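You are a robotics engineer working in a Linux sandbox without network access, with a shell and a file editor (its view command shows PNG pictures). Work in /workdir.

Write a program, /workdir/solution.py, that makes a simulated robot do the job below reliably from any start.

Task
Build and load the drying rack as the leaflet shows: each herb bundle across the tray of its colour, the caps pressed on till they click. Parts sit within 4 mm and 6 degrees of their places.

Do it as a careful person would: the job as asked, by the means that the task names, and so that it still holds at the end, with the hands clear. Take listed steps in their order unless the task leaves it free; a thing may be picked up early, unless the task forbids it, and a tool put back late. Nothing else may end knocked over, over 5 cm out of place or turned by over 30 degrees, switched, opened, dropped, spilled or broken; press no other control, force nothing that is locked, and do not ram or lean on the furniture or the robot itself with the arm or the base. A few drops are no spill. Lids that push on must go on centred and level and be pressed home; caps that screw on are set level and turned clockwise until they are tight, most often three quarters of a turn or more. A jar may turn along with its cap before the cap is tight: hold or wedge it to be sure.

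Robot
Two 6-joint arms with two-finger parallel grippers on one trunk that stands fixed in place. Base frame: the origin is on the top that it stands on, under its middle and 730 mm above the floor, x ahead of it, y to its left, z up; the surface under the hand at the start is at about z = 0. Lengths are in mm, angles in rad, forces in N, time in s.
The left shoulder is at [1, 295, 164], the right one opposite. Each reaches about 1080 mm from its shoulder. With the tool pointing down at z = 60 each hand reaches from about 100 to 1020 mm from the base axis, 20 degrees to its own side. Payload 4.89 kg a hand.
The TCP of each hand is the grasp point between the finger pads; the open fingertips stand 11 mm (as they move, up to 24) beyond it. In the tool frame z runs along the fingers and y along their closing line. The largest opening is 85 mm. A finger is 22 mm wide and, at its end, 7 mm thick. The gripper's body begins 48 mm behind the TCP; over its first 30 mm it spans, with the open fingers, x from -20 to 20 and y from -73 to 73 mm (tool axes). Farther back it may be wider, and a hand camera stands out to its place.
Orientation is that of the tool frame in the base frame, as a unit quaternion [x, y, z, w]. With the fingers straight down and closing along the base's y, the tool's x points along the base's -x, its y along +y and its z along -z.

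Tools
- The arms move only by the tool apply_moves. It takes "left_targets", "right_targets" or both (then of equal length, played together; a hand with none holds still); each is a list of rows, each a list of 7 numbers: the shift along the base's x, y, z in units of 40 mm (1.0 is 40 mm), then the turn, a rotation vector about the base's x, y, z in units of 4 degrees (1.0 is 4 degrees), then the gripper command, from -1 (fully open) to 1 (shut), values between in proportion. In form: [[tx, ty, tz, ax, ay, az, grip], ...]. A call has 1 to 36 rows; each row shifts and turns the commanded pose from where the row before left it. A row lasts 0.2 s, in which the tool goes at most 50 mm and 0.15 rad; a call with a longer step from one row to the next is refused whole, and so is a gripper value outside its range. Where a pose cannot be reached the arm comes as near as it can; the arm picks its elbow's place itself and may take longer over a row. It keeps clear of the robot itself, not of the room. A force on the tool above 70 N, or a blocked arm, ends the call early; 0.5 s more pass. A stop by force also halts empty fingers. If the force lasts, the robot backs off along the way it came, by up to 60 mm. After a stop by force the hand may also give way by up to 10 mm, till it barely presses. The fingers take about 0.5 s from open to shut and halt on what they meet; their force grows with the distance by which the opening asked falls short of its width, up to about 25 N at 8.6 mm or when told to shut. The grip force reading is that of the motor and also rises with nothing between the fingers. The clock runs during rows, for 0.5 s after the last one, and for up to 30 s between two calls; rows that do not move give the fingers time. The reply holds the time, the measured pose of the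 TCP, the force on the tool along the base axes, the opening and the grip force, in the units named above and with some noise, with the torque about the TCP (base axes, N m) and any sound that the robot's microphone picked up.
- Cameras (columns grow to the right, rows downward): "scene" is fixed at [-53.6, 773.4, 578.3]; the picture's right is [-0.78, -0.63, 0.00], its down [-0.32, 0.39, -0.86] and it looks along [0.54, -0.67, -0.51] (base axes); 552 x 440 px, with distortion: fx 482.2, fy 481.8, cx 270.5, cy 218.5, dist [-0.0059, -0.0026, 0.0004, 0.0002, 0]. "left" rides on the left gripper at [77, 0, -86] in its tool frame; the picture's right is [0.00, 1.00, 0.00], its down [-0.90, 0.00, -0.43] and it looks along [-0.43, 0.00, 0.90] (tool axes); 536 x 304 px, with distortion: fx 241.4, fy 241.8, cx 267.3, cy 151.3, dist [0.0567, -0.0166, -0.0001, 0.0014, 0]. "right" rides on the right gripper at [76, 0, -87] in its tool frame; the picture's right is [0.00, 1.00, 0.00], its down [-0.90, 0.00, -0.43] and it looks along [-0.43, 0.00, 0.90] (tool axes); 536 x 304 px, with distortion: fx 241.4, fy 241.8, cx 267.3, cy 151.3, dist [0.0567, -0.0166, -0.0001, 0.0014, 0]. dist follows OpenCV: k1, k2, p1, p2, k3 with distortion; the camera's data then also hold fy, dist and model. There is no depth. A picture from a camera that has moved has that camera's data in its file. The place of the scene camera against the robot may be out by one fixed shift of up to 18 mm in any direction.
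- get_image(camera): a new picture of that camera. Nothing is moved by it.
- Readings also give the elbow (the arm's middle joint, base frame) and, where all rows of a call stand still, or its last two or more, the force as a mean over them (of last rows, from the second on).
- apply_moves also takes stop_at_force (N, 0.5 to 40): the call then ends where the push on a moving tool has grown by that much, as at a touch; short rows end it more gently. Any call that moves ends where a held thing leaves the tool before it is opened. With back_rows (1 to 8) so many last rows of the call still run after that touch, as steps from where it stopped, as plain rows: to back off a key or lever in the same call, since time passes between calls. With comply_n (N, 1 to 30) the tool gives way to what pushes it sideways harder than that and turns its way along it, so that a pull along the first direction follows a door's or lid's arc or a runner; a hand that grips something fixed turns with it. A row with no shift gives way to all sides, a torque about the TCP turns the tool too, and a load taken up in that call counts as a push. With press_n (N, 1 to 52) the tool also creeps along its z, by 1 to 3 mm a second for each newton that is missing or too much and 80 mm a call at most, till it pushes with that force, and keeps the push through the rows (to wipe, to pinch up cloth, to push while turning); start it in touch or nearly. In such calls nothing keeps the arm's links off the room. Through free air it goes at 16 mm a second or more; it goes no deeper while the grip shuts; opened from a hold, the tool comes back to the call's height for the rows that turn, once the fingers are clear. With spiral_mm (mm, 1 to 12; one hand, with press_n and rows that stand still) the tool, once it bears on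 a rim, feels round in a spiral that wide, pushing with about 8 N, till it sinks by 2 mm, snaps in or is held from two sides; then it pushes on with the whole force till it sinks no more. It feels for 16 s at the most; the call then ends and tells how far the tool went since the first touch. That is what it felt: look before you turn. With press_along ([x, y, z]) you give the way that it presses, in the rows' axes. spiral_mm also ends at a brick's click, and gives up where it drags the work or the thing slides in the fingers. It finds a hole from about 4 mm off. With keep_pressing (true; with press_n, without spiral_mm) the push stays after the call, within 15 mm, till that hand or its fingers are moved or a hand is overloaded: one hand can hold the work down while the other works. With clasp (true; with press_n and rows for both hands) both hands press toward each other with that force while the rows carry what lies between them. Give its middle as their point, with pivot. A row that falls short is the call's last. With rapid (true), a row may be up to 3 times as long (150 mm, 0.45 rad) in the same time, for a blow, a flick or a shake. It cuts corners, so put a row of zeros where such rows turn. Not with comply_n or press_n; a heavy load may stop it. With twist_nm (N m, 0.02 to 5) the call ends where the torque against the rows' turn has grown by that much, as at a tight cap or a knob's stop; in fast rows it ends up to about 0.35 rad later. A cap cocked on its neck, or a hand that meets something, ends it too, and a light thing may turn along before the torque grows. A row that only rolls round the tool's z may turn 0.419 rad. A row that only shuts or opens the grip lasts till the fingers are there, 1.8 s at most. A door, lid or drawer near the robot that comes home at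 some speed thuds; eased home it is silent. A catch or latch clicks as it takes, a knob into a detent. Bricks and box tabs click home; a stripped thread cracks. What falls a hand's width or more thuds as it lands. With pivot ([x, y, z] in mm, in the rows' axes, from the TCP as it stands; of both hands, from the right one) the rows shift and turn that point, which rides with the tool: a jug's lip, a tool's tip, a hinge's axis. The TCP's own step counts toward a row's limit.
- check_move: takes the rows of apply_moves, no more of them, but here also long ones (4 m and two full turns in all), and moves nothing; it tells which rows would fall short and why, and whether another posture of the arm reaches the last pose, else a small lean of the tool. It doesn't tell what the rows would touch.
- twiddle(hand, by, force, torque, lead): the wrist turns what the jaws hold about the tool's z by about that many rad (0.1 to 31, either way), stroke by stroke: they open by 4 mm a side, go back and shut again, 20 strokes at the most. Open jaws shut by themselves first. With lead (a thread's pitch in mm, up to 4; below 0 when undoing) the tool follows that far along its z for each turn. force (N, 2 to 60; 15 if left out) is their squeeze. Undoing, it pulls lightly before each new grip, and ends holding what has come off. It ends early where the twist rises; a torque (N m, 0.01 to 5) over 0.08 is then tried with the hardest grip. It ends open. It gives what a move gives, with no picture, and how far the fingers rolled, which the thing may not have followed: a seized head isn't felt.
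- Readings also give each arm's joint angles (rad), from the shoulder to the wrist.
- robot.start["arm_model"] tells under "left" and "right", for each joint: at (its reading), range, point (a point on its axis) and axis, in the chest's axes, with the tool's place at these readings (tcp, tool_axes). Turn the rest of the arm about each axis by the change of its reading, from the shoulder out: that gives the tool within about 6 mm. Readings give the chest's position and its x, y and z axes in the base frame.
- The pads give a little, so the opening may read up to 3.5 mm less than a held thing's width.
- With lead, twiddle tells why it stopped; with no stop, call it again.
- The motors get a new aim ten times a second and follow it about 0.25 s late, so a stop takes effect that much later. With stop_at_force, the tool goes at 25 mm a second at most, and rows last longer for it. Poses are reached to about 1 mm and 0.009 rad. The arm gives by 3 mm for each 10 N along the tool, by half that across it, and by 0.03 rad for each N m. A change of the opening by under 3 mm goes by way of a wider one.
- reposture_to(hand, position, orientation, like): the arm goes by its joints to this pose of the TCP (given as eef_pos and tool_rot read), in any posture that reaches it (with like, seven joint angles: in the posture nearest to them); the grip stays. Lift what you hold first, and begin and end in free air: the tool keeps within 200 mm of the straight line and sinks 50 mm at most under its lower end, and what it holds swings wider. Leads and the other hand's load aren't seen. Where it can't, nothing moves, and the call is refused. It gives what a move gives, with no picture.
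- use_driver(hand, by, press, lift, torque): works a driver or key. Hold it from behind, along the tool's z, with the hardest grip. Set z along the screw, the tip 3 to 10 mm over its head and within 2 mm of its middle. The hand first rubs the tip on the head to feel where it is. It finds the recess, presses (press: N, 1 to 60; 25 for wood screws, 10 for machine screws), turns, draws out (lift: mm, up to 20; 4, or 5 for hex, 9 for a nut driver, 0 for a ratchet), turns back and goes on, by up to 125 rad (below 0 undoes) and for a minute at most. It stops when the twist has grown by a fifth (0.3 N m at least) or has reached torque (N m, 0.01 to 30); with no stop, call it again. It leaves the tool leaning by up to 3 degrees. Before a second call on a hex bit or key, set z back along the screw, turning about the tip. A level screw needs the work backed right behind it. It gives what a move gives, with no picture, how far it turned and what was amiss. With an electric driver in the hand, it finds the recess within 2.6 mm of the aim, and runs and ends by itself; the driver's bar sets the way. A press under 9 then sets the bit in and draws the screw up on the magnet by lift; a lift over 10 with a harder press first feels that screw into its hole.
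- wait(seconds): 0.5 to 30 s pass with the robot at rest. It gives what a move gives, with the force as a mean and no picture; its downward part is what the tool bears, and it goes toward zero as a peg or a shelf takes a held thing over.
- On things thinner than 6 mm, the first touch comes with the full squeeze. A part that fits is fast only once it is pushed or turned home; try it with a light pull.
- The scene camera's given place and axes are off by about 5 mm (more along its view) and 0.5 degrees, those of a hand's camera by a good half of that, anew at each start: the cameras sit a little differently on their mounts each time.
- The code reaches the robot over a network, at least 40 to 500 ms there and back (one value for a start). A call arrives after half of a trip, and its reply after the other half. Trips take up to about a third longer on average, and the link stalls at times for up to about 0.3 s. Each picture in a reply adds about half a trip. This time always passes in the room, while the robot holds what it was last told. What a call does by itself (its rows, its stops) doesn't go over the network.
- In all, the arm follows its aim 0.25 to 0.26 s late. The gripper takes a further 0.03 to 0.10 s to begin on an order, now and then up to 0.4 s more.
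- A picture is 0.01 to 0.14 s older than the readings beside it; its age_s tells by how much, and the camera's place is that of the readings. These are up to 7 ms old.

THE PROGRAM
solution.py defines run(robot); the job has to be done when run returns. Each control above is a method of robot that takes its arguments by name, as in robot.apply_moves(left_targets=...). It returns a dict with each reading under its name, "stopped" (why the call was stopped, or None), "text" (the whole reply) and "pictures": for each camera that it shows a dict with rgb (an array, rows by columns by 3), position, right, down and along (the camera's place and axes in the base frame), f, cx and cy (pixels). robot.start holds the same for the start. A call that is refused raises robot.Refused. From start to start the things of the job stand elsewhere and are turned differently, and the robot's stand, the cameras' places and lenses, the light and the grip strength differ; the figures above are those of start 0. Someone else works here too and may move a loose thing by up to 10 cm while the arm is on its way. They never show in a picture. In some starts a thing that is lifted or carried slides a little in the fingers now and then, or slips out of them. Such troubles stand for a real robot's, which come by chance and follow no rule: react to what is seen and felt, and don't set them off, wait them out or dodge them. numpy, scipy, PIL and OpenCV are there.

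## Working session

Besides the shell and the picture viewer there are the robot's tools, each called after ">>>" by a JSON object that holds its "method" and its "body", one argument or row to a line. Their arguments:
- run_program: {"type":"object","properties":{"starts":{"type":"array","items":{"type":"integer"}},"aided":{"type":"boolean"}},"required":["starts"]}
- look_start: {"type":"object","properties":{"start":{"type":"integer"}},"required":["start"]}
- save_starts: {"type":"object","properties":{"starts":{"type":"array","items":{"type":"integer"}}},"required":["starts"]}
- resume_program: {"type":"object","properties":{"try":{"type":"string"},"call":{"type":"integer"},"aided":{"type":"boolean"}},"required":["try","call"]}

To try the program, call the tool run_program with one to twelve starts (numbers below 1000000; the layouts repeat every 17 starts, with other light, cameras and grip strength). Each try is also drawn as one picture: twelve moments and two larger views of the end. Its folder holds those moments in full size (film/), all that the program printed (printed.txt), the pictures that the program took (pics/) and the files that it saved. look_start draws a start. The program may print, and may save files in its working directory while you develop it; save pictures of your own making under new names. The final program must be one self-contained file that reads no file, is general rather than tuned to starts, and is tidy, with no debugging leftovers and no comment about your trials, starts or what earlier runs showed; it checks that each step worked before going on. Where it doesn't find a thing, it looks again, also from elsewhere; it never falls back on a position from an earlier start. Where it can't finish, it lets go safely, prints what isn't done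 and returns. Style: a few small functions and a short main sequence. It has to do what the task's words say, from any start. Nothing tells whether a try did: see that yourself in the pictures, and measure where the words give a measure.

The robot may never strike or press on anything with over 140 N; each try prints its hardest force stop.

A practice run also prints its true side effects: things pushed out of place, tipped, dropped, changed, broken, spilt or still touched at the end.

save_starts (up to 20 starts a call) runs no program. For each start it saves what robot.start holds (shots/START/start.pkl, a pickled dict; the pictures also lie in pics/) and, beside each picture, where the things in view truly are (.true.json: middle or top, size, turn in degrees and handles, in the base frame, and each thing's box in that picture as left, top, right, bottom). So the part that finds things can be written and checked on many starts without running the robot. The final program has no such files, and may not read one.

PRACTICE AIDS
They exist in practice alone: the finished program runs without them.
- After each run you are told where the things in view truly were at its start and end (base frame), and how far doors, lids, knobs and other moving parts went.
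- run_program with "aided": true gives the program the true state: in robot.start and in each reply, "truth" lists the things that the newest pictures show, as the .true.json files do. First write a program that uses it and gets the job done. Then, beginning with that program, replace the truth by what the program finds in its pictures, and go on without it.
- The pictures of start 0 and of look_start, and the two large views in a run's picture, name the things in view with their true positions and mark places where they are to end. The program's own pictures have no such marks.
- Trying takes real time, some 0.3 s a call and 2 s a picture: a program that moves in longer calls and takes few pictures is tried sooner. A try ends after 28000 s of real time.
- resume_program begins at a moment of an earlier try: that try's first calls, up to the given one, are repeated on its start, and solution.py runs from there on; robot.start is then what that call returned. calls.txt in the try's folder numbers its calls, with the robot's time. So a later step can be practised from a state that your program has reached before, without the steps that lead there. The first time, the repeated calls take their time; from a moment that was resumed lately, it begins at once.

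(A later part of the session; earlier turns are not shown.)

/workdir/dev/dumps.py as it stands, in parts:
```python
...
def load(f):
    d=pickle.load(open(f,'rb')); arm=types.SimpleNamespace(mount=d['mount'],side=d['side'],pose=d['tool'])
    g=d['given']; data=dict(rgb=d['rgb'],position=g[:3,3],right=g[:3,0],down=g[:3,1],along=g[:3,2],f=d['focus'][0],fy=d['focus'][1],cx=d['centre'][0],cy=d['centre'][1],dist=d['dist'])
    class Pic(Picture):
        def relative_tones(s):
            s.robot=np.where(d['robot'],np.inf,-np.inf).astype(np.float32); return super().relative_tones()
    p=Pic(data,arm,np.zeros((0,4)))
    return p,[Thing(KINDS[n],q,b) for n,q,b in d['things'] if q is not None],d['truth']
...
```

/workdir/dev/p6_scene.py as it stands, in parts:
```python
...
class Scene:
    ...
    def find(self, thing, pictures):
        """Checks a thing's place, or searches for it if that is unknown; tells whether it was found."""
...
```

```bash
cd /workdir/runs; grep -h 'reply:' 015*/log.txt | grep -v 'heard: snap\|left the tool' | cut -c1-190; echo -- 21; grep -B4 'PRINT.*\(out of reach\|under\)' 015_start21/log.txt | grep -v STATE| cut -c1-150; echo -- 12; grep -B3 'PRINT.*free way' 015_start12/log.txt 015_start14/log.txt -h | cut -c1-210; echo -- 15; grep -B2 'PRINT.*get the cham' 015_start15/log.txt | cut -c1-150
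```

```text
[1 2s]    reply: head pan, tilt: [-0.147, 1.058]
[2 3s]    reply: head pan, tilt: [-0.147, 1.058]
[4 9s]    reply: head pan, tilt: [-0.147, 1.058]
[6 12s]    reply: head pan, tilt: [-0.147, 1.058]
[9 16s]    reply: head pan, tilt: [-0.147, 1.058]
[12 20s]    reply: head pan, tilt: [-0.147, 1.058]
[15 24s]    reply: head pan, tilt: [-0.147, 1.058]
[18 32s]    reply: head pan, tilt: [-0.147, 1.058]
[20 35s]    reply: head pan, tilt: [-0.147, 1.058]
[23 40s]    reply: head pan, tilt: [-0.147, 1.058]
[26 44s]    reply: head pan, tilt: [-0.147, 1.058]
[29 48s]    reply: head pan, tilt: [-0.147, 1.058]
[32 66s]    reply: head pan, tilt: [-0.147, 1.058]
[33 70s]    reply: head pan, tilt: [-0.147, 1.058]
[36 79s]    reply: head pan, tilt: [-0.147, 1.058]
[37 80s]    reply: head pan, tilt: [-0.147, 1.058]
[40 84s]    reply: head pan, tilt: [-0.147, 1.058]
[43 91s]    reply: head pan, tilt: [-0.147, 1.058]
[46 98s]    reply: head pan, tilt: [-0.147, 1.058]
[48 105s]    reply: head pan, tilt: [-0.147, 1.058]
[51 109s]    reply: head pan, tilt: [-0.147, 1.058]
[54 118s]    reply: head pan, tilt: [-0.147, 1.058]
[55 119s]    reply: head pan, tilt: [-0.147, 1.058]
[58 126s]    reply: head pan, tilt: [-0.147, 1.058]
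[61 131s]    reply: head pan, tilt: [-0.147, 1.058]
[63 133s]    reply: head pan, tilt: [-0.147, 1.058]
[64 135s]    reply: head pan, tilt: [-0.147, 1.058]
[65 136s]    reply: head pan, tilt: [-0.147, 1.058]
[66 137s]    reply: head pan, tilt: [-0.147, 1.058]
[67 138s]    reply: head pan, tilt: [-0.147, 1.058]
[68 141s]    reply: head pan, tilt: [-0.147, 1.058]
[69 142s]    reply: head pan, tilt: [-0.147, 1.058]
[70 143s]    reply: head pan, tilt: [-0.147, 1.058]
[71 151s]    reply: head pan, tilt: [-0.147, 1.058]
[72 153s]    reply: head pan, tilt: [-0.147, 1.058]
[73 155s]    reply: head pan, tilt: [-0.147, 1.058]
[74 157s]    reply: head pan, tilt: [-0.147, 1.058]
[75 158s]    reply: head pan, tilt: [-0.147, 1.058]
[77 160s]    reply: head pan, tilt: [-0.147, 1.058]
[80 171s]    reply: head pan, tilt: [-0.147, 1.058]
[82 179s]    reply: head pan, tilt: [-0.147, 1.058]
[84 181s]    reply: head pan, tilt: [-0.147, 1.058]
[85 183s]    reply: head pan, tilt: [-0.147, 1.058]
[86 185s]    reply: head pan, tilt: [-0.147, 1.058]
[87 186s]    reply: head pan, tilt: [-0.147, 1.058]
[88 188s]    reply: head pan, tilt: [-0.147, 1.058]
[89 190s]    reply: head pan, tilt: [-0.147, 1.058]
[91 194s]    reply: head pan, tilt: [-0.147, 1.058]
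[92 196s]    reply: head pan, tilt: [-0.147, 1.058]
[93 197s]    reply: head pan, tilt: [-0.147, 1.058]
[95 199s]    reply: head pan, tilt: [-0.147, 1.058]
[96 200s]    reply: head pan, tilt: [-0.147, 1.058]
[97 201s]    reply: head pan, tilt: [-0.147, 1.058]
[98 202s]    reply: head pan, tilt: [-0.147, 1.058]
[99 204s]    reply: head pan, tilt: [-0.147, 1.058]
[100 205s]    reply: head pan, tilt: [-0.147, 1.058]
[101 206s]    reply: head pan, tilt: [-0.147, 1.058]
[102 208s]    reply: head pan, tilt: [-0.147, 1.058]
[103 209s]    reply: head pan, tilt: [-0.147, 1.058]
[104 210s]    reply: head pan, tilt: [-0.147, 1.058]
[105 213s]    reply: head pan, tilt: [-0.147, 1.058]
[106 214s]    reply: head pan, tilt: [-0.147, 1.058]
[107 215s]    reply: head pan, tilt: [-0.147, 1.058]
[108 217s]    reply: head pan, tilt: [-0.147, 1.058]
[109 219s]    reply: head pan, tilt: [-0.147, 1.058]
[111 223s]    reply: head pan, tilt: [-0.147, 1.058]
[113 225s]    reply: head pan, tilt: [-0.147, 1.058]
[114 227s]    reply: head pan, tilt: [-0.147, 1.058]
[115 228s]    reply: head pan, tilt: [-0.147, 1.058]
[116 230s]    reply: head pan, tilt: [-0.147, 1.058]
[117 231s]    reply: head pan, tilt: [-0.147, 1.058]
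[118 233s]    reply: head pan, tilt: [-0.147, 1.058]
[119 234s]    reply: head pan, tilt: [-0.147, 1.058]
[120 236s]    reply: head pan, tilt: [-0.147, 1.058]
[121 238s]    reply: head pan, tilt: [-0.147, 1.058]
[123 242s]    reply: head pan, tilt: [-0.147, 1.058]
[124 243s]    reply: head pan, tilt: [-0.147, 1.058]
[125 244s]    reply: head pan, tilt: [-0.147, 1.058]
[126 246s]    reply: head pan, tilt: [-0.147, 1.058]
[127 247s]    reply: head pan, tilt: [-0.147, 1.058]
[129 249s]    reply: head pan, tilt: [-0.147, 1.058]
[130 250s]    reply: head pan, tilt: [-0.147, 1.058]
[131 251s]    reply: head pan, tilt: [-0.147, 1.058]
[132 252s]    reply: head pan, tilt: [-0.147, 1.058]
[133 254s]    reply: head pan, tilt: [-0.147, 1.058]
[134 255s]    reply: head pan, tilt: [-0.147, 1.058]
[135 256s]    reply: head pan, tilt: [-0.147, 1.058]
[136 258s]    reply: head pan, tilt: [-0.147, 1.058]
[137 259s]    reply: head pan, tilt: [-0.147, 1.058]
[138 260s]    reply: head pan, tilt: [-0.147, 1.058]
[139 261s]    reply: head pan, tilt: [-0.147, 1.058]
[140 263s]    reply: head pan, tilt: [-0.147, 1.058]
[141 264s]    reply: head pan, tilt: [-0.147, 1.058]
[142 265s]    reply: head pan, tilt: [-0.147, 1.058]
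[143 267s]    reply: head pan, tilt: [-0.147, 1.058]
[144 268s]    reply: head pan, tilt: [-0.147, 1.058]
[145 271s]    reply: head pan, tilt: [-0.147, 1.058]
[146 272s]    reply: head pan, tilt: [-0.147, 1.058]
[147 273s]    reply: head pan, tilt: [-0.147, 1.058]
[148 275s]    reply: head pan, tilt: [-0.147, 1.058]
[149 282s]    reply: head pan, tilt: [-0.147, 1.058]
[151 288s]    reply: head pan, tilt: [-0.147, 1.058]
[153 290s]    reply: head pan, tilt: [-0.147, 1.058]
[154 292s]    reply: head pan, tilt: [-0.147, 1.058]
[155 293s]    reply: head pan, tilt: [-0.147, 1.058]
[156 295s]    reply: head pan, tilt: [-0.147, 1.058]
[157 296s]    reply: head pan, tilt: [-0.147, 1.058]
[158 298s]    reply: head pan, tilt: [-0.147, 1.058]
[159 300s]    reply: head pan, tilt: [-0.147, 1.058]
[160 301s]    reply: head pan, tilt: [-0.147, 1.058]
[161 303s]    reply: head pan, tilt: [-0.147, 1.058]
[163 311s]    reply: head pan, tilt: [-0.147, 1.058]
[164 316s]    reply: head pan, tilt: [-0.147, 1.058]
[165 317s]    reply: head pan, tilt: [-0.147, 1.058]
[166 319s]    reply: head pan, tilt: [-0.147, 1.058]
[168 320s]    reply: head pan, tilt: [-0.147, 1.058]
[169 322s]    reply: head pan, tilt: [-0.147, 1.058]
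[170 324s]    reply: head pan, tilt: [-0.147, 1.058]
[171 325s]    reply: head pan, tilt: [-0.147, 1.058]
[172 327s]    reply: head pan, tilt: [-0.147, 1.058]
[173 329s]    reply: head pan, tilt: [-0.147, 1.058]
[174 330s]    reply: head pan, tilt: [-0.147, 1.058]
[176 338s]    reply: head pan, tilt: [-0.147, 1.058]
[178 340s]    reply: head pan, tilt: [-0.147, 1.058]
[179 342s]    reply: head pan, tilt: [-0.147, 1.058]
[180 343s]    reply: head pan, tilt: [-0.147, 1.058]
[181 345s]    reply: head pan, tilt: [-0.147, 1.058]
[182 346s]    reply: head pan, tilt: [-0.147, 1.058]
[183 348s]    reply: head pan, tilt: [-0.147, 1.058]
[184 349s]    reply: head pan, tilt: [-0.147, 1.058]
[185 351s]    reply: head pan, tilt: [-0.147, 1.058]
[186 352s]    reply: head pan, tilt: [-0.147, 1.058]
[187 354s]    reply: head pan, tilt: [-0.147, 1.058]
[189 359s]    reply: head pan, tilt: [-0.147, 1.058]
[190 361s]    reply: head pan, tilt: [-0.147, 1.058]
[191 362s]    reply: head pan, tilt: [-0.147, 1.058]
[192 363s]    reply: head pan, tilt: [-0.147, 1.058]
[193 364s]    reply: head pan, tilt: [-0.147, 1.058]
[195 366s]    reply: head pan, tilt: [-0.147, 1.058]
[196 367s]    reply: head pan, tilt: [-0.147, 1.058]
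[197 368s]    reply: head pan, tilt: [-0.147, 1.058]
[198 371s]    reply: head pan, tilt: [-0.147, 1.058]
[199 372s]    reply: head pan, tilt: [-0.147, 1.058]
[200 374s]    reply: head pan, tilt: [-0.147, 1.058]
[201 376s]    reply: head pan, tilt: [-0.147, 1.058]
[203 388s]    reply: head pan, tilt: [-0.147, 1.058]
[205 392s]    reply: head pan, tilt: [-0.147, 1.058]
[207 394s]    reply: head pan, tilt: [-0.147, 1.058]
[208 396s]    reply: head pan, tilt: [-0.147, 1.058]
[209 397s]    reply: head pan, tilt: [-0.147, 1.058]
[210 400s]    reply: head pan, tilt: [-0.147, 1.058]
[211 401s]    reply: head pan, tilt: [-0.147, 1.058]
[212 402s]    reply: head pan, tilt: [-0.147, 1.058]
[213 404s]    reply: head pan, tilt: [-0.147, 1.058]
[215 410s]    reply: head pan, tilt: [-0.147, 1.058]
[216 411s]    reply: head pan, tilt: [-0.147, 1.058]
[217 413s]    reply: head pan, tilt: [-0.147, 1.058]
[218 414s]    reply: head pan, tilt: [-0.147, 1.058]
[220 416s]    reply: head pan, tilt: [-0.147, 1.058]
[221 417s]    reply: head pan, tilt: [-0.147, 1.058]
[222 418s]    reply: head pan, tilt: [-0.147, 1.058]
[223 419s]    reply: head pan, tilt: [-0.147, 1.058]
[224 421s]    reply: head pan, tilt: [-0.147, 1.058]
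[226 424s]    reply: head pan, tilt: [-0.147, 1.058]
[227 426s]    reply: head pan, tilt: [-0.147, 1.058]
[228 428s]    reply: head pan, tilt: [-0.147, 1.058]
[230 434s]    reply: head pan, tilt: [-0.147, 1.058]
[232 436s]    reply: head pan, tilt: [-0.147, 1.058]
[233 437s]    reply: head pan, tilt: [-0.147, 1.058]
[234 438s]    reply: head pan, tilt: [-0.147, 1.058]
[235 440s]    reply: head pan, tilt: [-0.147, 1.058]
[236 441s]    reply: head pan, tilt: [-0.147, 1.058]
[237 444s]    reply: head pan, tilt: [-0.147, 1.058]
[238 445s]    reply: head pan, tilt: [-0.147, 1.058]
[239 446s]    reply: head pan, tilt: [-0.147, 1.058]
[240 448s]    reply: head pan, tilt: [-0.147, 1.058]
[242 454s]    reply: head pan, tilt: [-0.147, 1.058]
[243 455s]    reply: head pan, tilt: [-0.147, 1.058]
[245 457s]    reply: head pan, tilt: [-0.147, 1.058]
[246 458s]    reply: head pan, tilt: [-0.147, 1.058]
[247 460s]    reply: head pan, tilt: [-0.147, 1.058]
[248 461s]    reply: head pan, tilt: [-0.147, 1.058]
[249 463s]    reply: head pan, tilt: [-0.147, 1.058]
[251 465s]    reply: head pan, tilt: [-0.147, 1.058]
[252 467s]    reply: head pan, tilt: [-0.147, 1.058]
[253 470s]    reply: head pan, tilt: [-0.147, 1.058]
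[255 476s]    reply: head pan, tilt: [-0.147, 1.058]
[257 478s]    reply: head pan, tilt: [-0.147, 1.058]
[258 479s]    reply: head pan, tilt: [-0.147, 1.058]
[259 481s]    reply: head pan, tilt: [-0.147, 1.058]
[260 483s]    reply: head pan, tilt: [-0.147, 1.058]
[261 484s]    reply: head pan, tilt: [-0.147, 1.058]
[262 486s]    reply: head pan, tilt: [-0.147, 1.058]
[263 487s]    reply: head pan, tilt: [-0.147, 1.058]
[264 488s]    reply: head pan, tilt: [-0.147, 1.058]
[265 489s]    reply: head pan, tilt: [-0.147, 1.058]
[266 491s]    reply: head pan, tilt: [-0.147, 1.058]
[268 497s]    reply: head pan, tilt: [-0.147, 1.058]
[269 499s]    reply: head pan, tilt: [-0.147, 1.058]
[270 500s]    reply: head pan, tilt: [-0.147, 1.058]
[271 501s]    reply: head pan, tilt: [-0.147, 1.058]
[273 503s]    reply: head pan, tilt: [-0.147, 1.058]
[274 504s]    reply: head pan, tilt: [-0.147, 1.058]
[275 505s]    reply: head pan, tilt: [-0.147, 1.058]
[276 507s]    reply: head pan, tilt: [-0.147, 1.058]
[278 510s]    reply: head pan, tilt: [-0.147, 1.058]
[279 512s]    reply: head pan, tilt: [-0.147, 1.058]
[280 515s]    reply: head pan, tilt: [-0.147, 1.058]
[282 522s]    reply: head pan, tilt: [-0.147, 1.058]
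[284 524s]    reply: head pan, tilt: [-0.147, 1.058]
[285 526s]    reply: head pan, tilt: [-0.147, 1.058]
[286 527s]    reply: head pan, tilt: [-0.147, 1.058]
[287 528s]    reply: head pan, tilt: [-0.147, 1.058]
[288 530s]    reply: head pan, tilt: [-0.147, 1.058]
[289 532s]    reply: head pan, tilt: [-0.147, 1.058]
[290 534s]    reply: head pan, tilt: [-0.147, 1.058]
[291 535s]    reply: head pan, tilt: [-0.147, 1.058]
[292 536s]    reply: head pan, tilt: [-0.147, 1.058]
[293 537s]    reply: head pan, tilt: [-0.147, 1.058]
[294 538s]    reply: head pan, tilt: [-0.147, 1.058]
[295 540s]    reply: head pan, tilt: [-0.147, 1.058]
[297 548s]    reply: head pan, tilt: [-0.147, 1.058]
[298 549s]    reply: head pan, tilt: [-0.147, 1.058]
[300 551s]    reply: head pan, tilt: [-0.147, 1.058]
[301 552s]    reply: head pan, tilt: [-0.147, 1.058]
[302 553s]    reply: head pan, tilt: [-0.147, 1.058]
[303 554s]    reply: head pan, tilt: [-0.147, 1.058]
[304 556s]    reply: head pan, tilt: [-0.147, 1.058]
[306 559s]    reply: head pan, tilt: [-0.147, 1.058]
[307 561s]    reply: head pan, tilt: [-0.147, 1.058]
[308 563s]    reply: head pan, tilt: [-0.147, 1.058]
[310 569s]    reply: head pan, tilt: [-0.147, 1.058]
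[312 572s]    reply: head pan, tilt: [-0.147, 1.058]
[313 573s]    reply: head pan, tilt: [-0.147, 1.058]
[314 574s]    reply: head pan, tilt: [-0.147, 1.058]
[315 576s]    reply: head pan, tilt: [-0.147, 1.058]
[316 577s]    reply: head pan, tilt: [-0.147, 1.058]
[317 580s]    reply: head pan, tilt: [-0.147, 1.058]
[318 581s]    reply: head pan, tilt: [-0.147, 1.058]
[319 582s]    reply: head pan, tilt: [-0.147, 1.058]
[320 583s]    reply: head pan, tilt: [-0.147, 1.058]
[321 585s]    reply: head pan, tilt: [-0.147, 1.058]
[322 587s]    reply: head pan, tilt: [-0.147, 1.058]
[324 591s]    reply: head pan, tilt: [-0.147, 1.058]
[326 593s]    reply: head pan, tilt: [-0.147, 1.058]
[327 594s]    reply: head pan, tilt: [-0.147, 1.058]
[328 597s]    reply: head pan, tilt: [-0.147, 1.058]
[329 598s]    reply: head pan, tilt: [-0.147, 1.058]
[330 600s]    reply: head pan, tilt: [-0.147, 1.058]
[331 602s]    reply: head pan, tilt: [-0.147, 1.058]
[333 604s]    reply: head pan, tilt: [-0.147, 1.058]
[336 613s]    reply: head pan, tilt: [-0.147, 1.058]
[337 614s]    reply: head pan, tilt: [-0.147, 1.058]
[340 624s]    reply: head pan, tilt: [-0.147, 1.058]
[341 626s]    reply: head pan, tilt: [-0.147, 1.058]
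[343 628s]    reply: head pan, tilt: [-0.147, 1.058]
[344 630s]    reply: head pan, tilt: [-0.147, 1.058]
[345 631s]    reply: head pan, tilt: [-0.147, 1.058]
[346 633s]    reply: head pan, tilt: [-0.147, 1.058]
[347 634s]    reply: head pan, tilt: [-0.147, 1.058]
[348 636s]    reply: head pan, tilt: [-0.147, 1.058]
[349 637s]    reply: head pan, tilt: [-0.147, 1.058]
[350 639s]    reply: head pan, tilt: [-0.147, 1.058]
[352 648s]    reply: head pan, tilt: [-0.147, 1.058]
[353 656s]    reply: head pan, tilt: [-0.147, 1.058]
[354 662s]    reply: head pan, tilt: [-0.147, 1.058]
[356 663s]    reply: head pan, tilt: [-0.147, 1.058]
[357 664s]    reply: head pan, tilt: [-0.147, 1.058]
[358 670s]    reply: head pan, tilt: [-0.147, 1.058]
[359 672s]    reply: head pan, tilt: [-0.147, 1.058]
[360 673s]    reply: head pan, tilt: [-0.147, 1.058]
[361 676s]    reply: head pan, tilt: [-0.147, 1.058]
[362 677s]    reply: head pan, tilt: [-0.147, 1.058]
[364 680s]    reply: head pan, tilt: [-0.147, 1.058]
[366 682s]    reply: head pan, tilt: [-0.147, 1.058]
[368 689s]    reply: head pan, tilt: [-0.147, 1.058]
[370 696s]    reply: head pan, tilt: [-0.147, 1.058]
[373 703s]    reply: head pan, tilt: [-0.147, 1.058]
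[375 705s]    reply: head pan, tilt: [-0.147, 1.058]
[376 707s]    reply: head pan, tilt: [-0.147, 1.058]
[377 708s]    reply: head pan, tilt: [-0.147, 1.058]
[378 709s]    reply: head pan, tilt: [-0.147, 1.058]
[379 710s]    reply: head pan, tilt: [-0.147, 1.058]
[380 713s]    reply: head pan, tilt: [-0.147, 1.058]
[381 714s]    reply: head pan, tilt: [-0.147, 1.058]
< truncated lines 287-336 >
...ilt: [-0.147, 1.058]
[447 853s]    reply: head pan, tilt: [-0.147, 1.058]
[448 854s]    reply: head pan, tilt: [-0.147, 1.058]
[449 857s]    reply: head pan, tilt: [-0.147, 1.058]
[450 859s]    reply: head pan, tilt: [-0.147, 1.058]
[452 861s]    reply: head pan, tilt: [-0.147, 1.058]
[455 870s]    reply: head pan, tilt: [-0.147, 1.058]
[457 878s]    reply: head pan, tilt: [-0.147, 1.058]
[458 881s]    reply: head pan, tilt: [-0.147, 1.058]
[460 883s]    reply: head pan, tilt: [-0.147, 1.058]
[461 884s]    reply: head pan, tilt: [-0.147, 1.058]
[462 886s]    reply: head pan, tilt: [-0.147, 1.058]
[463 887s]    reply: head pan, tilt: [-0.147, 1.058]
[464 888s]    reply: head pan, tilt: [-0.147, 1.058]
[465 890s]    reply: head pan, tilt: [-0.147, 1.058]
[466 892s]    reply: head pan, tilt: [-0.147, 1.058]
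[467 893s]    reply: head pan, tilt: [-0.147, 1.058]
[468 894s]    reply: head pan, tilt: [-0.147, 1.058]
[469 896s]    reply: head pan, tilt: [-0.147, 1.058]
[470 898s]    reply: head pan, tilt: [-0.147, 1.058]
[472 901s]    reply: head pan, tilt: [-0.147, 1.058]
[473 903s]    reply: head pan, tilt: [-0.147, 1.058]
[474 904s]    reply: head pan, tilt: [-0.147, 1.058]
[475 905s]    reply: head pan, tilt: [-0.147, 1.058]
[476 907s]    reply: head pan, tilt: [-0.147, 1.058]
[477 909s]    reply: head pan, tilt: [-0.147, 1.058]
[478 910s]    reply: head pan, tilt: [-0.147, 1.058]
[479 912s]    reply: head pan, tilt: [-0.147, 1.058]
[480 914s]    reply: head pan, tilt: [-0.147, 1.058]
[482 922s]    reply: head pan, tilt: [-0.147, 1.058]
[483 925s]    reply: head pan, tilt: [-0.147, 1.058]
[485 926s]    reply: head pan, tilt: [-0.147, 1.058]
[486 928s]    reply: head pan, tilt: [-0.147, 1.058]
[487 929s]    reply: head pan, tilt: [-0.147, 1.058]
[488 930s]    reply: head pan, tilt: [-0.147, 1.058]
[489 933s]    reply: head pan, tilt: [-0.147, 1.058]
[490 934s]    reply: head pan, tilt: [-0.147, 1.058]
[491 936s]    reply: head pan, tilt: [-0.147, 1.058]
[492 937s]    reply: head pan, tilt: [-0.147, 1.058]
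[493 939s]    reply: head pan, tilt: [-0.147, 1.058]
[495 942s]    reply: head pan, tilt: [-0.147, 1.058]
[497 944s]    reply: head pan, tilt: [-0.147, 1.058]
[498 945s]    reply: head pan, tilt: [-0.147, 1.058]
[499 948s]    reply: head pan, tilt: [-0.147, 1.058]
[500 949s]    reply: head pan, tilt: [-0.147, 1.058]
[501 951s]    reply: head pan, tilt: [-0.147, 1.058]
[502 952s]    reply: head pan, tilt: [-0.147, 1.058]
[504 955s]    reply: head pan, tilt: [-0.147, 1.058]
[507 958s]    reply: head pan, tilt: [-0.147, 1.058]
[509 960s]    reply: head pan, tilt: [-0.147, 1.058]
[510 962s]    reply: head pan, tilt: [-0.147, 1.058]
[511 963s]    reply: head pan, tilt: [-0.147, 1.058]
[512 964s]    reply: head pan, tilt: [-0.147, 1.058]
[513 967s]    reply: head pan, tilt: [-0.147, 1.058]
[514 968s]    reply: head pan, tilt: [-0.147, 1.058]
[515 969s]    reply: head pan, tilt: [-0.147, 1.058]
[516 970s]    reply: head pan, tilt: [-0.147, 1.058]
[517 972s]    reply: head pan, tilt: [-0.147, 1.058]
[518 973s]    reply: head pan, tilt: [-0.147, 1.058]
[519 975s]    reply: head pan, tilt: [-0.147, 1.058]
[521 977s]    reply: head pan, tilt: [-0.147, 1.058]
[523 980s]    reply: head pan, tilt: [-0.147, 1.058]
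[524 981s]    reply: head pan, tilt: [-0.147, 1.058]
[525 984s]    reply: head pan, tilt: [-0.147, 1.058]
[526 985s]    reply: head pan, tilt: [-0.147, 1.058]
[527 987s]    reply: head pan, tilt: [-0.147, 1.058]
[528 988s]    reply: head pan, tilt: [-0.147, 1.058]
[530 990s]    reply: head pan, tilt: [-0.147, 1.058]
[533 999s]    reply: head pan, tilt: [-0.147, 1.058]
[534 1002s]    reply: head pan, tilt: [-0.147, 1.058]
[537 1011s]    reply: head pan, tilt: [-0.147, 1.058]
[539 1013s]    reply: head pan, tilt: [-0.147, 1.058]
[540 1015s]    reply: head pan, tilt: [-0.147, 1.058]
[541 1016s]    reply: head pan, tilt: [-0.147, 1.058]
[542 1017s]    reply: head pan, tilt: [-0.147, 1.058]
[543 1018s]    reply: head pan, tilt: [-0.147, 1.058]
[544 1021s]    reply: head pan, tilt: [-0.147, 1.058]
[545 1022s]    reply: head pan, tilt: [-0.147, 1.058]
[546 1023s]    reply: head pan, tilt: [-0.147, 1.058]
[547 1024s]    reply: head pan, tilt: [-0.147, 1.058]
[548 1026s]    reply: head pan, tilt: [-0.147, 1.058]
[549 1028s]    reply: head pan, tilt: [-0.147, 1.058]
[551 1036s]    reply: head pan, tilt: [-0.147, 1.058]
[552 1044s]    reply: head pan, tilt: [-0.147, 1.058]
[553 1052s]    reply: head pan, tilt: [-0.147, 1.058]
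[554 1060s]    reply: head pan, tilt: [-0.147, 1.058]
[556 1062s]    reply: head pan, tilt: [-0.147, 1.058]
[557 1063s]    reply: head pan, tilt: [-0.147, 1.058]
[558 1064s]    reply: head pan, tilt: [-0.147, 1.058]
[559 1065s]    reply: head pan, tilt: [-0.147, 1.058]
[560 1071s]    reply: head pan, tilt: [-0.147, 1.058]
[561 1072s]    reply: head pan, tilt: [-0.147, 1.058]
[562 1074s]    reply: head pan, tilt: [-0.147, 1.058]
[563 1076s]    reply: head pan, tilt: [-0.147, 1.058]
[564 1078s]    reply: head pan, tilt: [-0.147, 1.058]
[566 1080s]    reply: head pan, tilt: [-0.147, 1.058]
[569 1091s]    reply: head pan, tilt: [-0.147, 1.058]
[570 1096s]    reply: head pan, tilt: [-0.147, 1.058]
[572 1098s]    reply: head pan, tilt: [-0.147, 1.058]
[573 1099s]    reply: head pan, tilt: [-0.147, 1.058]
[574 1101s]    reply: head pan, tilt: [-0.147, 1.058]
[575 1102s]    reply: head pan, tilt: [-0.147, 1.058]
[576 1103s]    reply: head pan, tilt: [-0.147, 1.058]
[577 1106s]    reply: head pan, tilt: [-0.147, 1.058]
[578 1107s]    reply: head pan, tilt: [-0.147, 1.058]
[579 1108s]    reply: head pan, tilt: [-0.147, 1.058]
[580 1109s]    reply: head pan, tilt: [-0.147, 1.058]
[581 1110s]    reply: head pan, tilt: [-0.147, 1.058]
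[582 1112s]    reply: head pan, tilt: [-0.147, 1.058]
[583 1114s]    reply: head pan, tilt: [-0.147, 1.058]
[585 1120s]    reply: head pan, tilt: [-0.147, 1.058]
[586 1122s]    reply: head pan, tilt: [-0.147, 1.058]
[587 1123s]    reply: head pan, tilt: [-0.147, 1.058]
[588 1124s]    reply: head pan, tilt: [-0.147, 1.058]
[589 1126s]    reply: head pan, tilt: [-0.147, 1.058]
[590 1128s]    reply: head pan, tilt: [-0.147, 1.058]
[591 1130s]    reply: head pan, tilt: [-0.147, 1.058]
[592 1132s]    reply: head pan, tilt: [-0.147, 1.058]
[593 1134s]    reply: head pan, tilt: [-0.147, 1.058]
[595 1140s]    reply: head pan, tilt: [-0.147, 1.058]
[597 1142s]    reply: head pan, tilt: [-0.147, 1.058]
[598 1144s]    reply: head pan, tilt: [-0.147, 1.058]
[599 1145s]    reply: head pan, tilt: [-0.147, 1.058]
[600 1146s]    reply: head pan, tilt: [-0.147, 1.058]
[601 1148s]    reply: head pan, tilt: [-0.147, 1.058]
[602 1150s]    reply: head pan, tilt: [-0.147, 1.058]
[603 1151s]    reply: head pan, tilt: [-0.147, 1.058]
[604 1152s]    reply: head pan, tilt: [-0.147, 1.058]
[605 1154s]    reply: head pan, tilt: [-0.147, 1.058]
[606 1156s]    reply: head pan, tilt: [-0.147, 1.058]
[608 1162s]    reply: head pan, tilt: [-0.147, 1.058]
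[610 1165s]    reply: head pan, tilt: [-0.147, 1.058]
[611 1166s]    reply: head pan, tilt: [-0.147, 1.058]
[612 1167s]    reply: head pan, tilt: [-0.147, 1.058]
[613 1170s]    reply: head pan, tilt: [-0.147, 1.058]
[614 1171s]    reply: head pan, tilt: [-0.147, 1.058]
[615 1173s]    reply: head pan, tilt: [-0.147, 1.058]
[616 1174s]    reply: head pan, tilt: [-0.147, 1.058]
[618 1176s]    reply: head pan, tilt: [-0.147, 1.058]
[621 1186s]    reply: head pan, tilt: [-0.147, 1.058]
[622 1189s]    reply: head pan, tilt: [-0.147, 1.058]
[625 1195s]    reply: head pan, tilt: [-0.147, 1.058]
[627 1197s]    reply: head pan, tilt: [-0.147, 1.058]
[628 1199s]    reply: head pan, tilt: [-0.147, 1.058]
[629 1200s]    reply: head pan, tilt: [-0.147, 1.058]
[630 1201s]    reply: head pan, tilt: [-0.147, 1.058]
[631 1204s]    reply: head pan, tilt: [-0.147, 1.058]
[632 1205s]    reply: head pan, tilt: [-0.147, 1.058]
[633 1206s]    reply: head pan, tilt: [-0.147, 1.058]
[634 1208s]    reply: head pan, tilt: [-0.147, 1.058]
[636 1216s]    reply: head pan, tilt: [-0.147, 1.058]
[637 1220s]    reply: head pan, tilt: [-0.147, 1.058]
[639 1221s]    reply: head pan, tilt: [-0.147, 1.058]
[640 1227s]    reply: head pan, tilt: [-0.147, 1.058]
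[641 1228s]    reply: head pan, tilt: [-0.147, 1.058]
[642 1230s]    reply: head pan, tilt: [-0.147, 1.058]
[643 1232s]    reply: head pan, tilt: [-0.147, 1.058]
[644 1234s]    reply: head pan, tilt: [-0.147, 1.058]
[646 1237s]    reply: head pan, tilt: [-0.147, 1.058]
[649 1244s]    reply: head pan, tilt: [-0.147, 1.058]
[651 1249s]    reply: head pan, tilt: [-0.147, 1.058]
[653 1251s]    reply: head pan, tilt: [-0.147, 1.058]
[654 1253s]    reply: head pan, tilt: [-0.147, 1.058]
[655 1256s]    reply: head pan, tilt: [-0.147, 1.058]
[656 1257s]    reply: head pan, tilt: [-0.147, 1.058]
[657 1258s]    reply: head pan, tilt: [-0.147, 1.058]
[658 1259s]    reply: head pan, tilt: [-0.147, 1.058]
[659 1260s]    reply: head pan, tilt: [-0.147, 1.058]
[660 1262s]    reply: head pan, tilt: [-0.147, 1.058]
[661 1264s]    reply: head pan, tilt: [-0.147, 1.058]
[663 1272s]    reply: head pan, tilt: [-0.147, 1.058]
[664 1273s]    reply: head pan, tilt: [-0.147, 1.058]
[666 1275s]    reply: head pan, tilt: [-0.147, 1.058]
[667 1277s]    reply: head pan, tilt: [-0.147, 1.058]
[668 1278s]    reply: head pan, tilt: [-0.147, 1.058]
[669 1280s]    reply: head pan, tilt: [-0.147, 1.058]
[670 1282s]    reply: head pan, tilt: [-0.147, 1.058]
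[672 1289s]    reply: head pan, tilt: [-0.147, 1.058]
[391 637s]    reply: the right upper arm leant on something, up to 4 N
[517 829s]    reply: the right upper arm leant on something, up to 4 N
[614 992s]    reply: stopped in row 1 (right hand): the force on the tool passed its limit at 70 N (the readings are from after the stop); the commanded pose is now the measured one
[1 2s]    reply: head pan, tilt: [-0.047, 1.068]
[2 5s]    reply: head pan, tilt: [-0.047, 1.068]
[4 7s]    reply: head pan, tilt: [-0.047, 1.068]
[6 11s]    reply: head pan, tilt: [-0.047, 1.068]
[9 14s]    reply: head pan, tilt: [-0.047, 1.068]
[12 18s]    reply: head pan, tilt: [-0.047, 1.068]
[15 21s]    reply: head pan, tilt: [-0.047, 1.068]
[18 28s]    reply: head pan, tilt: [-0.047, 1.068]
[20 30s]    reply: head pan, tilt: [-0.047, 1.068]
[23 34s]    reply: head pan, tilt: [-0.047, 1.068]
[26 37s]    reply: head pan, tilt: [-0.047, 1.068]
[29 41s]    reply: head pan, tilt: [-0.047, 1.068]
[32 58s]    reply: head pan, tilt: [-0.047, 1.068]
[33 61s]    reply: head pan, tilt: [-0.047, 1.068]
[36 69s]    reply: head pan, tilt: [-0.047, 1.068]
[37 70s]    reply: head pan, tilt: [-0.047, 1.068]
[40 74s]    reply: head pan, tilt: [-0.047, 1.068]
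[43 79s]    reply: head pan, tilt: [-0.047, 1.068]
[46 85s]    reply: head pan, tilt: [-0.047, 1.068]
[48 91s]    reply: head pan, tilt: [-0.047, 1.068]
[51 94s]    reply: head pan, tilt: [-0.047, 1.068]
[54 102s]    reply: head pan, tilt: [-0.047, 1.068]
[55 104s]    reply: head pan, tilt: [-0.047, 1.068]
[58 109s]    reply: head pan, tilt: [-0.047, 1.068]
[61 123s]    reply: head pan, tilt: [-0.047, 1.068]
[63 130s]    reply: head pan, tilt: [-0.047, 1.068]
[65 132s]    reply: head pan, tilt: [-0.047, 1.068]
[66 133s]    reply: head pan, tilt: [-0.047, 1.068]
[67 134s]    reply: head pan, tilt: [-0.047, 1.068]
[68 135s]    reply: head pan, tilt: [-0.047, 1.068]
[69 136s]    reply: head pan, tilt: [-0.047, 1.068]
[70 139s]    reply: head pan, tilt: [-0.047, 1.068]
[71 140s]    reply: head pan, tilt: [-0.047, 1.068]
[72 141s]    reply: head pan, tilt: [-0.047, 1.068]
[73 142s]    reply: head pan, tilt: [-0.047, 1.068]
[75 145s]    reply: head pan, tilt: [-0.047, 1.068]
[76 146s]    reply: head pan, tilt: [-0.047, 1.068]
[78 154s]    reply: head pan, tilt: [-0.047, 1.068]
[81 158s]    reply: head pan, tilt: [-0.047, 1.068]
[84 162s]    reply: head pan, tilt: [-0.047, 1.068]
[86 164s]    reply: head pan, tilt: [-0.047, 1.068]
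[88 171s]    reply: head pan, tilt: [-0.047, 1.068]
[90 174s]    reply: head pan, tilt: [-0.047, 1.068]
[93 178s]    reply: head pan, tilt: [-0.047, 1.068]
[96 181s]    reply: head pan, tilt: [-0.047, 1.068]
[99 184s]    reply: head pan, tilt: [-0.047, 1.068]
[102 191s]    reply: head pan, tilt: [-0.047, 1.068]
[104 194s]    reply: head pan, tilt: [-0.047, 1.068]
[107 198s]    reply: head pan, tilt: [-0.047, 1.068]
[110 201s]    reply: head pan, tilt: [-0.047, 1.068]
[113 204s]    reply: head pan, tilt: [-0.047, 1.068]
-- 21
[248 475s]   touch 3 True [  71.    33.9  226.3 -179.9    0.2    0.3] [-0.3  0.5  0.2] 17.4
[249 476s]    reply: heard: snap
[249 476s]   touch 6 True [  70.5   34.3  225.3 -179.9    0.2    0.3] [ 0.7  0.3 -1.7] 17.4
[251 480s] PRINT Trying again: the cap is out of reach
--
[527 1009s]   find red tray 1 OK [0.72, 0.88] 0.21 [ 214.8 -427.3    0.   132.5] err [-0.2 -1.3 -0. ] yaw 0.5 truetilt 0 d046_find
[533 1019s]   grasp red tray right [-61.   -5.8  31.9 -90.   30.  180. ] w 6.1
[541 1032s]   touch 3 True [325.4  27.   19.9 -43.8  -0.1   0. ] [ 0.5 -0.8 -1.3] 5.9
[541 1032s] PRINT Trying again: something is under the red tray
-- 12
[546 985s]   rack 0.73 [ 0.7  0.8 -0. ] err [ 0.8 -1.  -0. ] yaw -0.3 truetilt 0 d048_rack
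[549 988s]   find red tray 1 OK [0.96, 0.82] 0.45 [237.  -62.3   0.  -57.3] err [ 1.  -0.3  0. ] yaw -0.3 truetilt 0 d049_find
[558 1001s]   grasp red tray right [  -0.   -59.3   27.7  -90.    18.  -180. ] w 15.9
[559 1003s] PRINT Trying again: the right arm has no free way
--
[695 1197s]    check: left hand would fall short: row 21, 22, 23, 24, 25, 26, 27 (row 21: joint 6 at its end (1 is at the shoulder); short by 12.0 mm and 0.279 rad; no clear posture reaches the last pose from h
[696 1197s]    check: left hand would fall short: row 13, 14, 15 (row 13: the arm would meet the robot's body; short by 34.0 mm and 0.0 rad; no clear posture reaches the last pose from here; it does with the to
[697 1197s]    check: left hand would fall short: row 21, 22, 23, 24, 25, 26, 27, 28 (row 21: joint 6 at its end (1 is at the shoulder); short by 6.0 mm and 0.157 rad; no clear posture reaches the last pose fro
[697 1197s] PRINT Not finished: the left arm has no free way
-- 15
[567 967s]   find chamomile bundle 8 OK [0.8, 0.9] 0.22 [ 218.3  310.7    0.  -104.8] err [-2.7  0.7 -4.5] yaw 1.2 truetilt 0 
[570 974s]   find chamomile bundle 1 OK [0.8, 1.0] 0.22 [ 220.6  309.     0.  -104.8] err [-0.4 -1.  -4.5] yaw 1.2 truetilt 0 d043_find
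[578 985s] PRINT Trying again: the fingers did not get the chamomile bundle
[611 1036s]   find chamomile bundle 1 OK [0.77, 1.0] 0.21 [ 224.4  307.4    0.  -104.9] err [-0.6 -1.6 -4.5] yaw 0.1 truetilt 0 d044_find
[619 1047s] PRINT Trying again: the fingers did not get the chamomile bundle
[652 1098s]   find chamomile bundle 1 OK [0.71, 1.0] 0.23 [ 227.7  307.2    0.  -104.6] err [-0.3 -1.8 -4.5] yaw 0.4 truetilt 0 d045_find
[658 1111s] PRINT Not finished: the fingers did not get the chamomile bundle
```

```bash
cd /workdir/runs; python3 -c "
import cv2,numpy as np,glob,pickle
f=sorted(glob.glob('015_start7/*drop.pkl'))[:2]+sorted(glob.glob('015_start5/*drop.pkl'))[:1]+sorted(glob.glob('015_start15/*find.pkl'))[-1:]
i=[pickle.load(open(x,'rb'))['rgb'][...,::-1] for x in f]
cv2.imwrite('/tmp/a.png',np.vstack([np.hstack(i[:2]),np.hstack(i[2:])]))"
```

```text
(no output)
```

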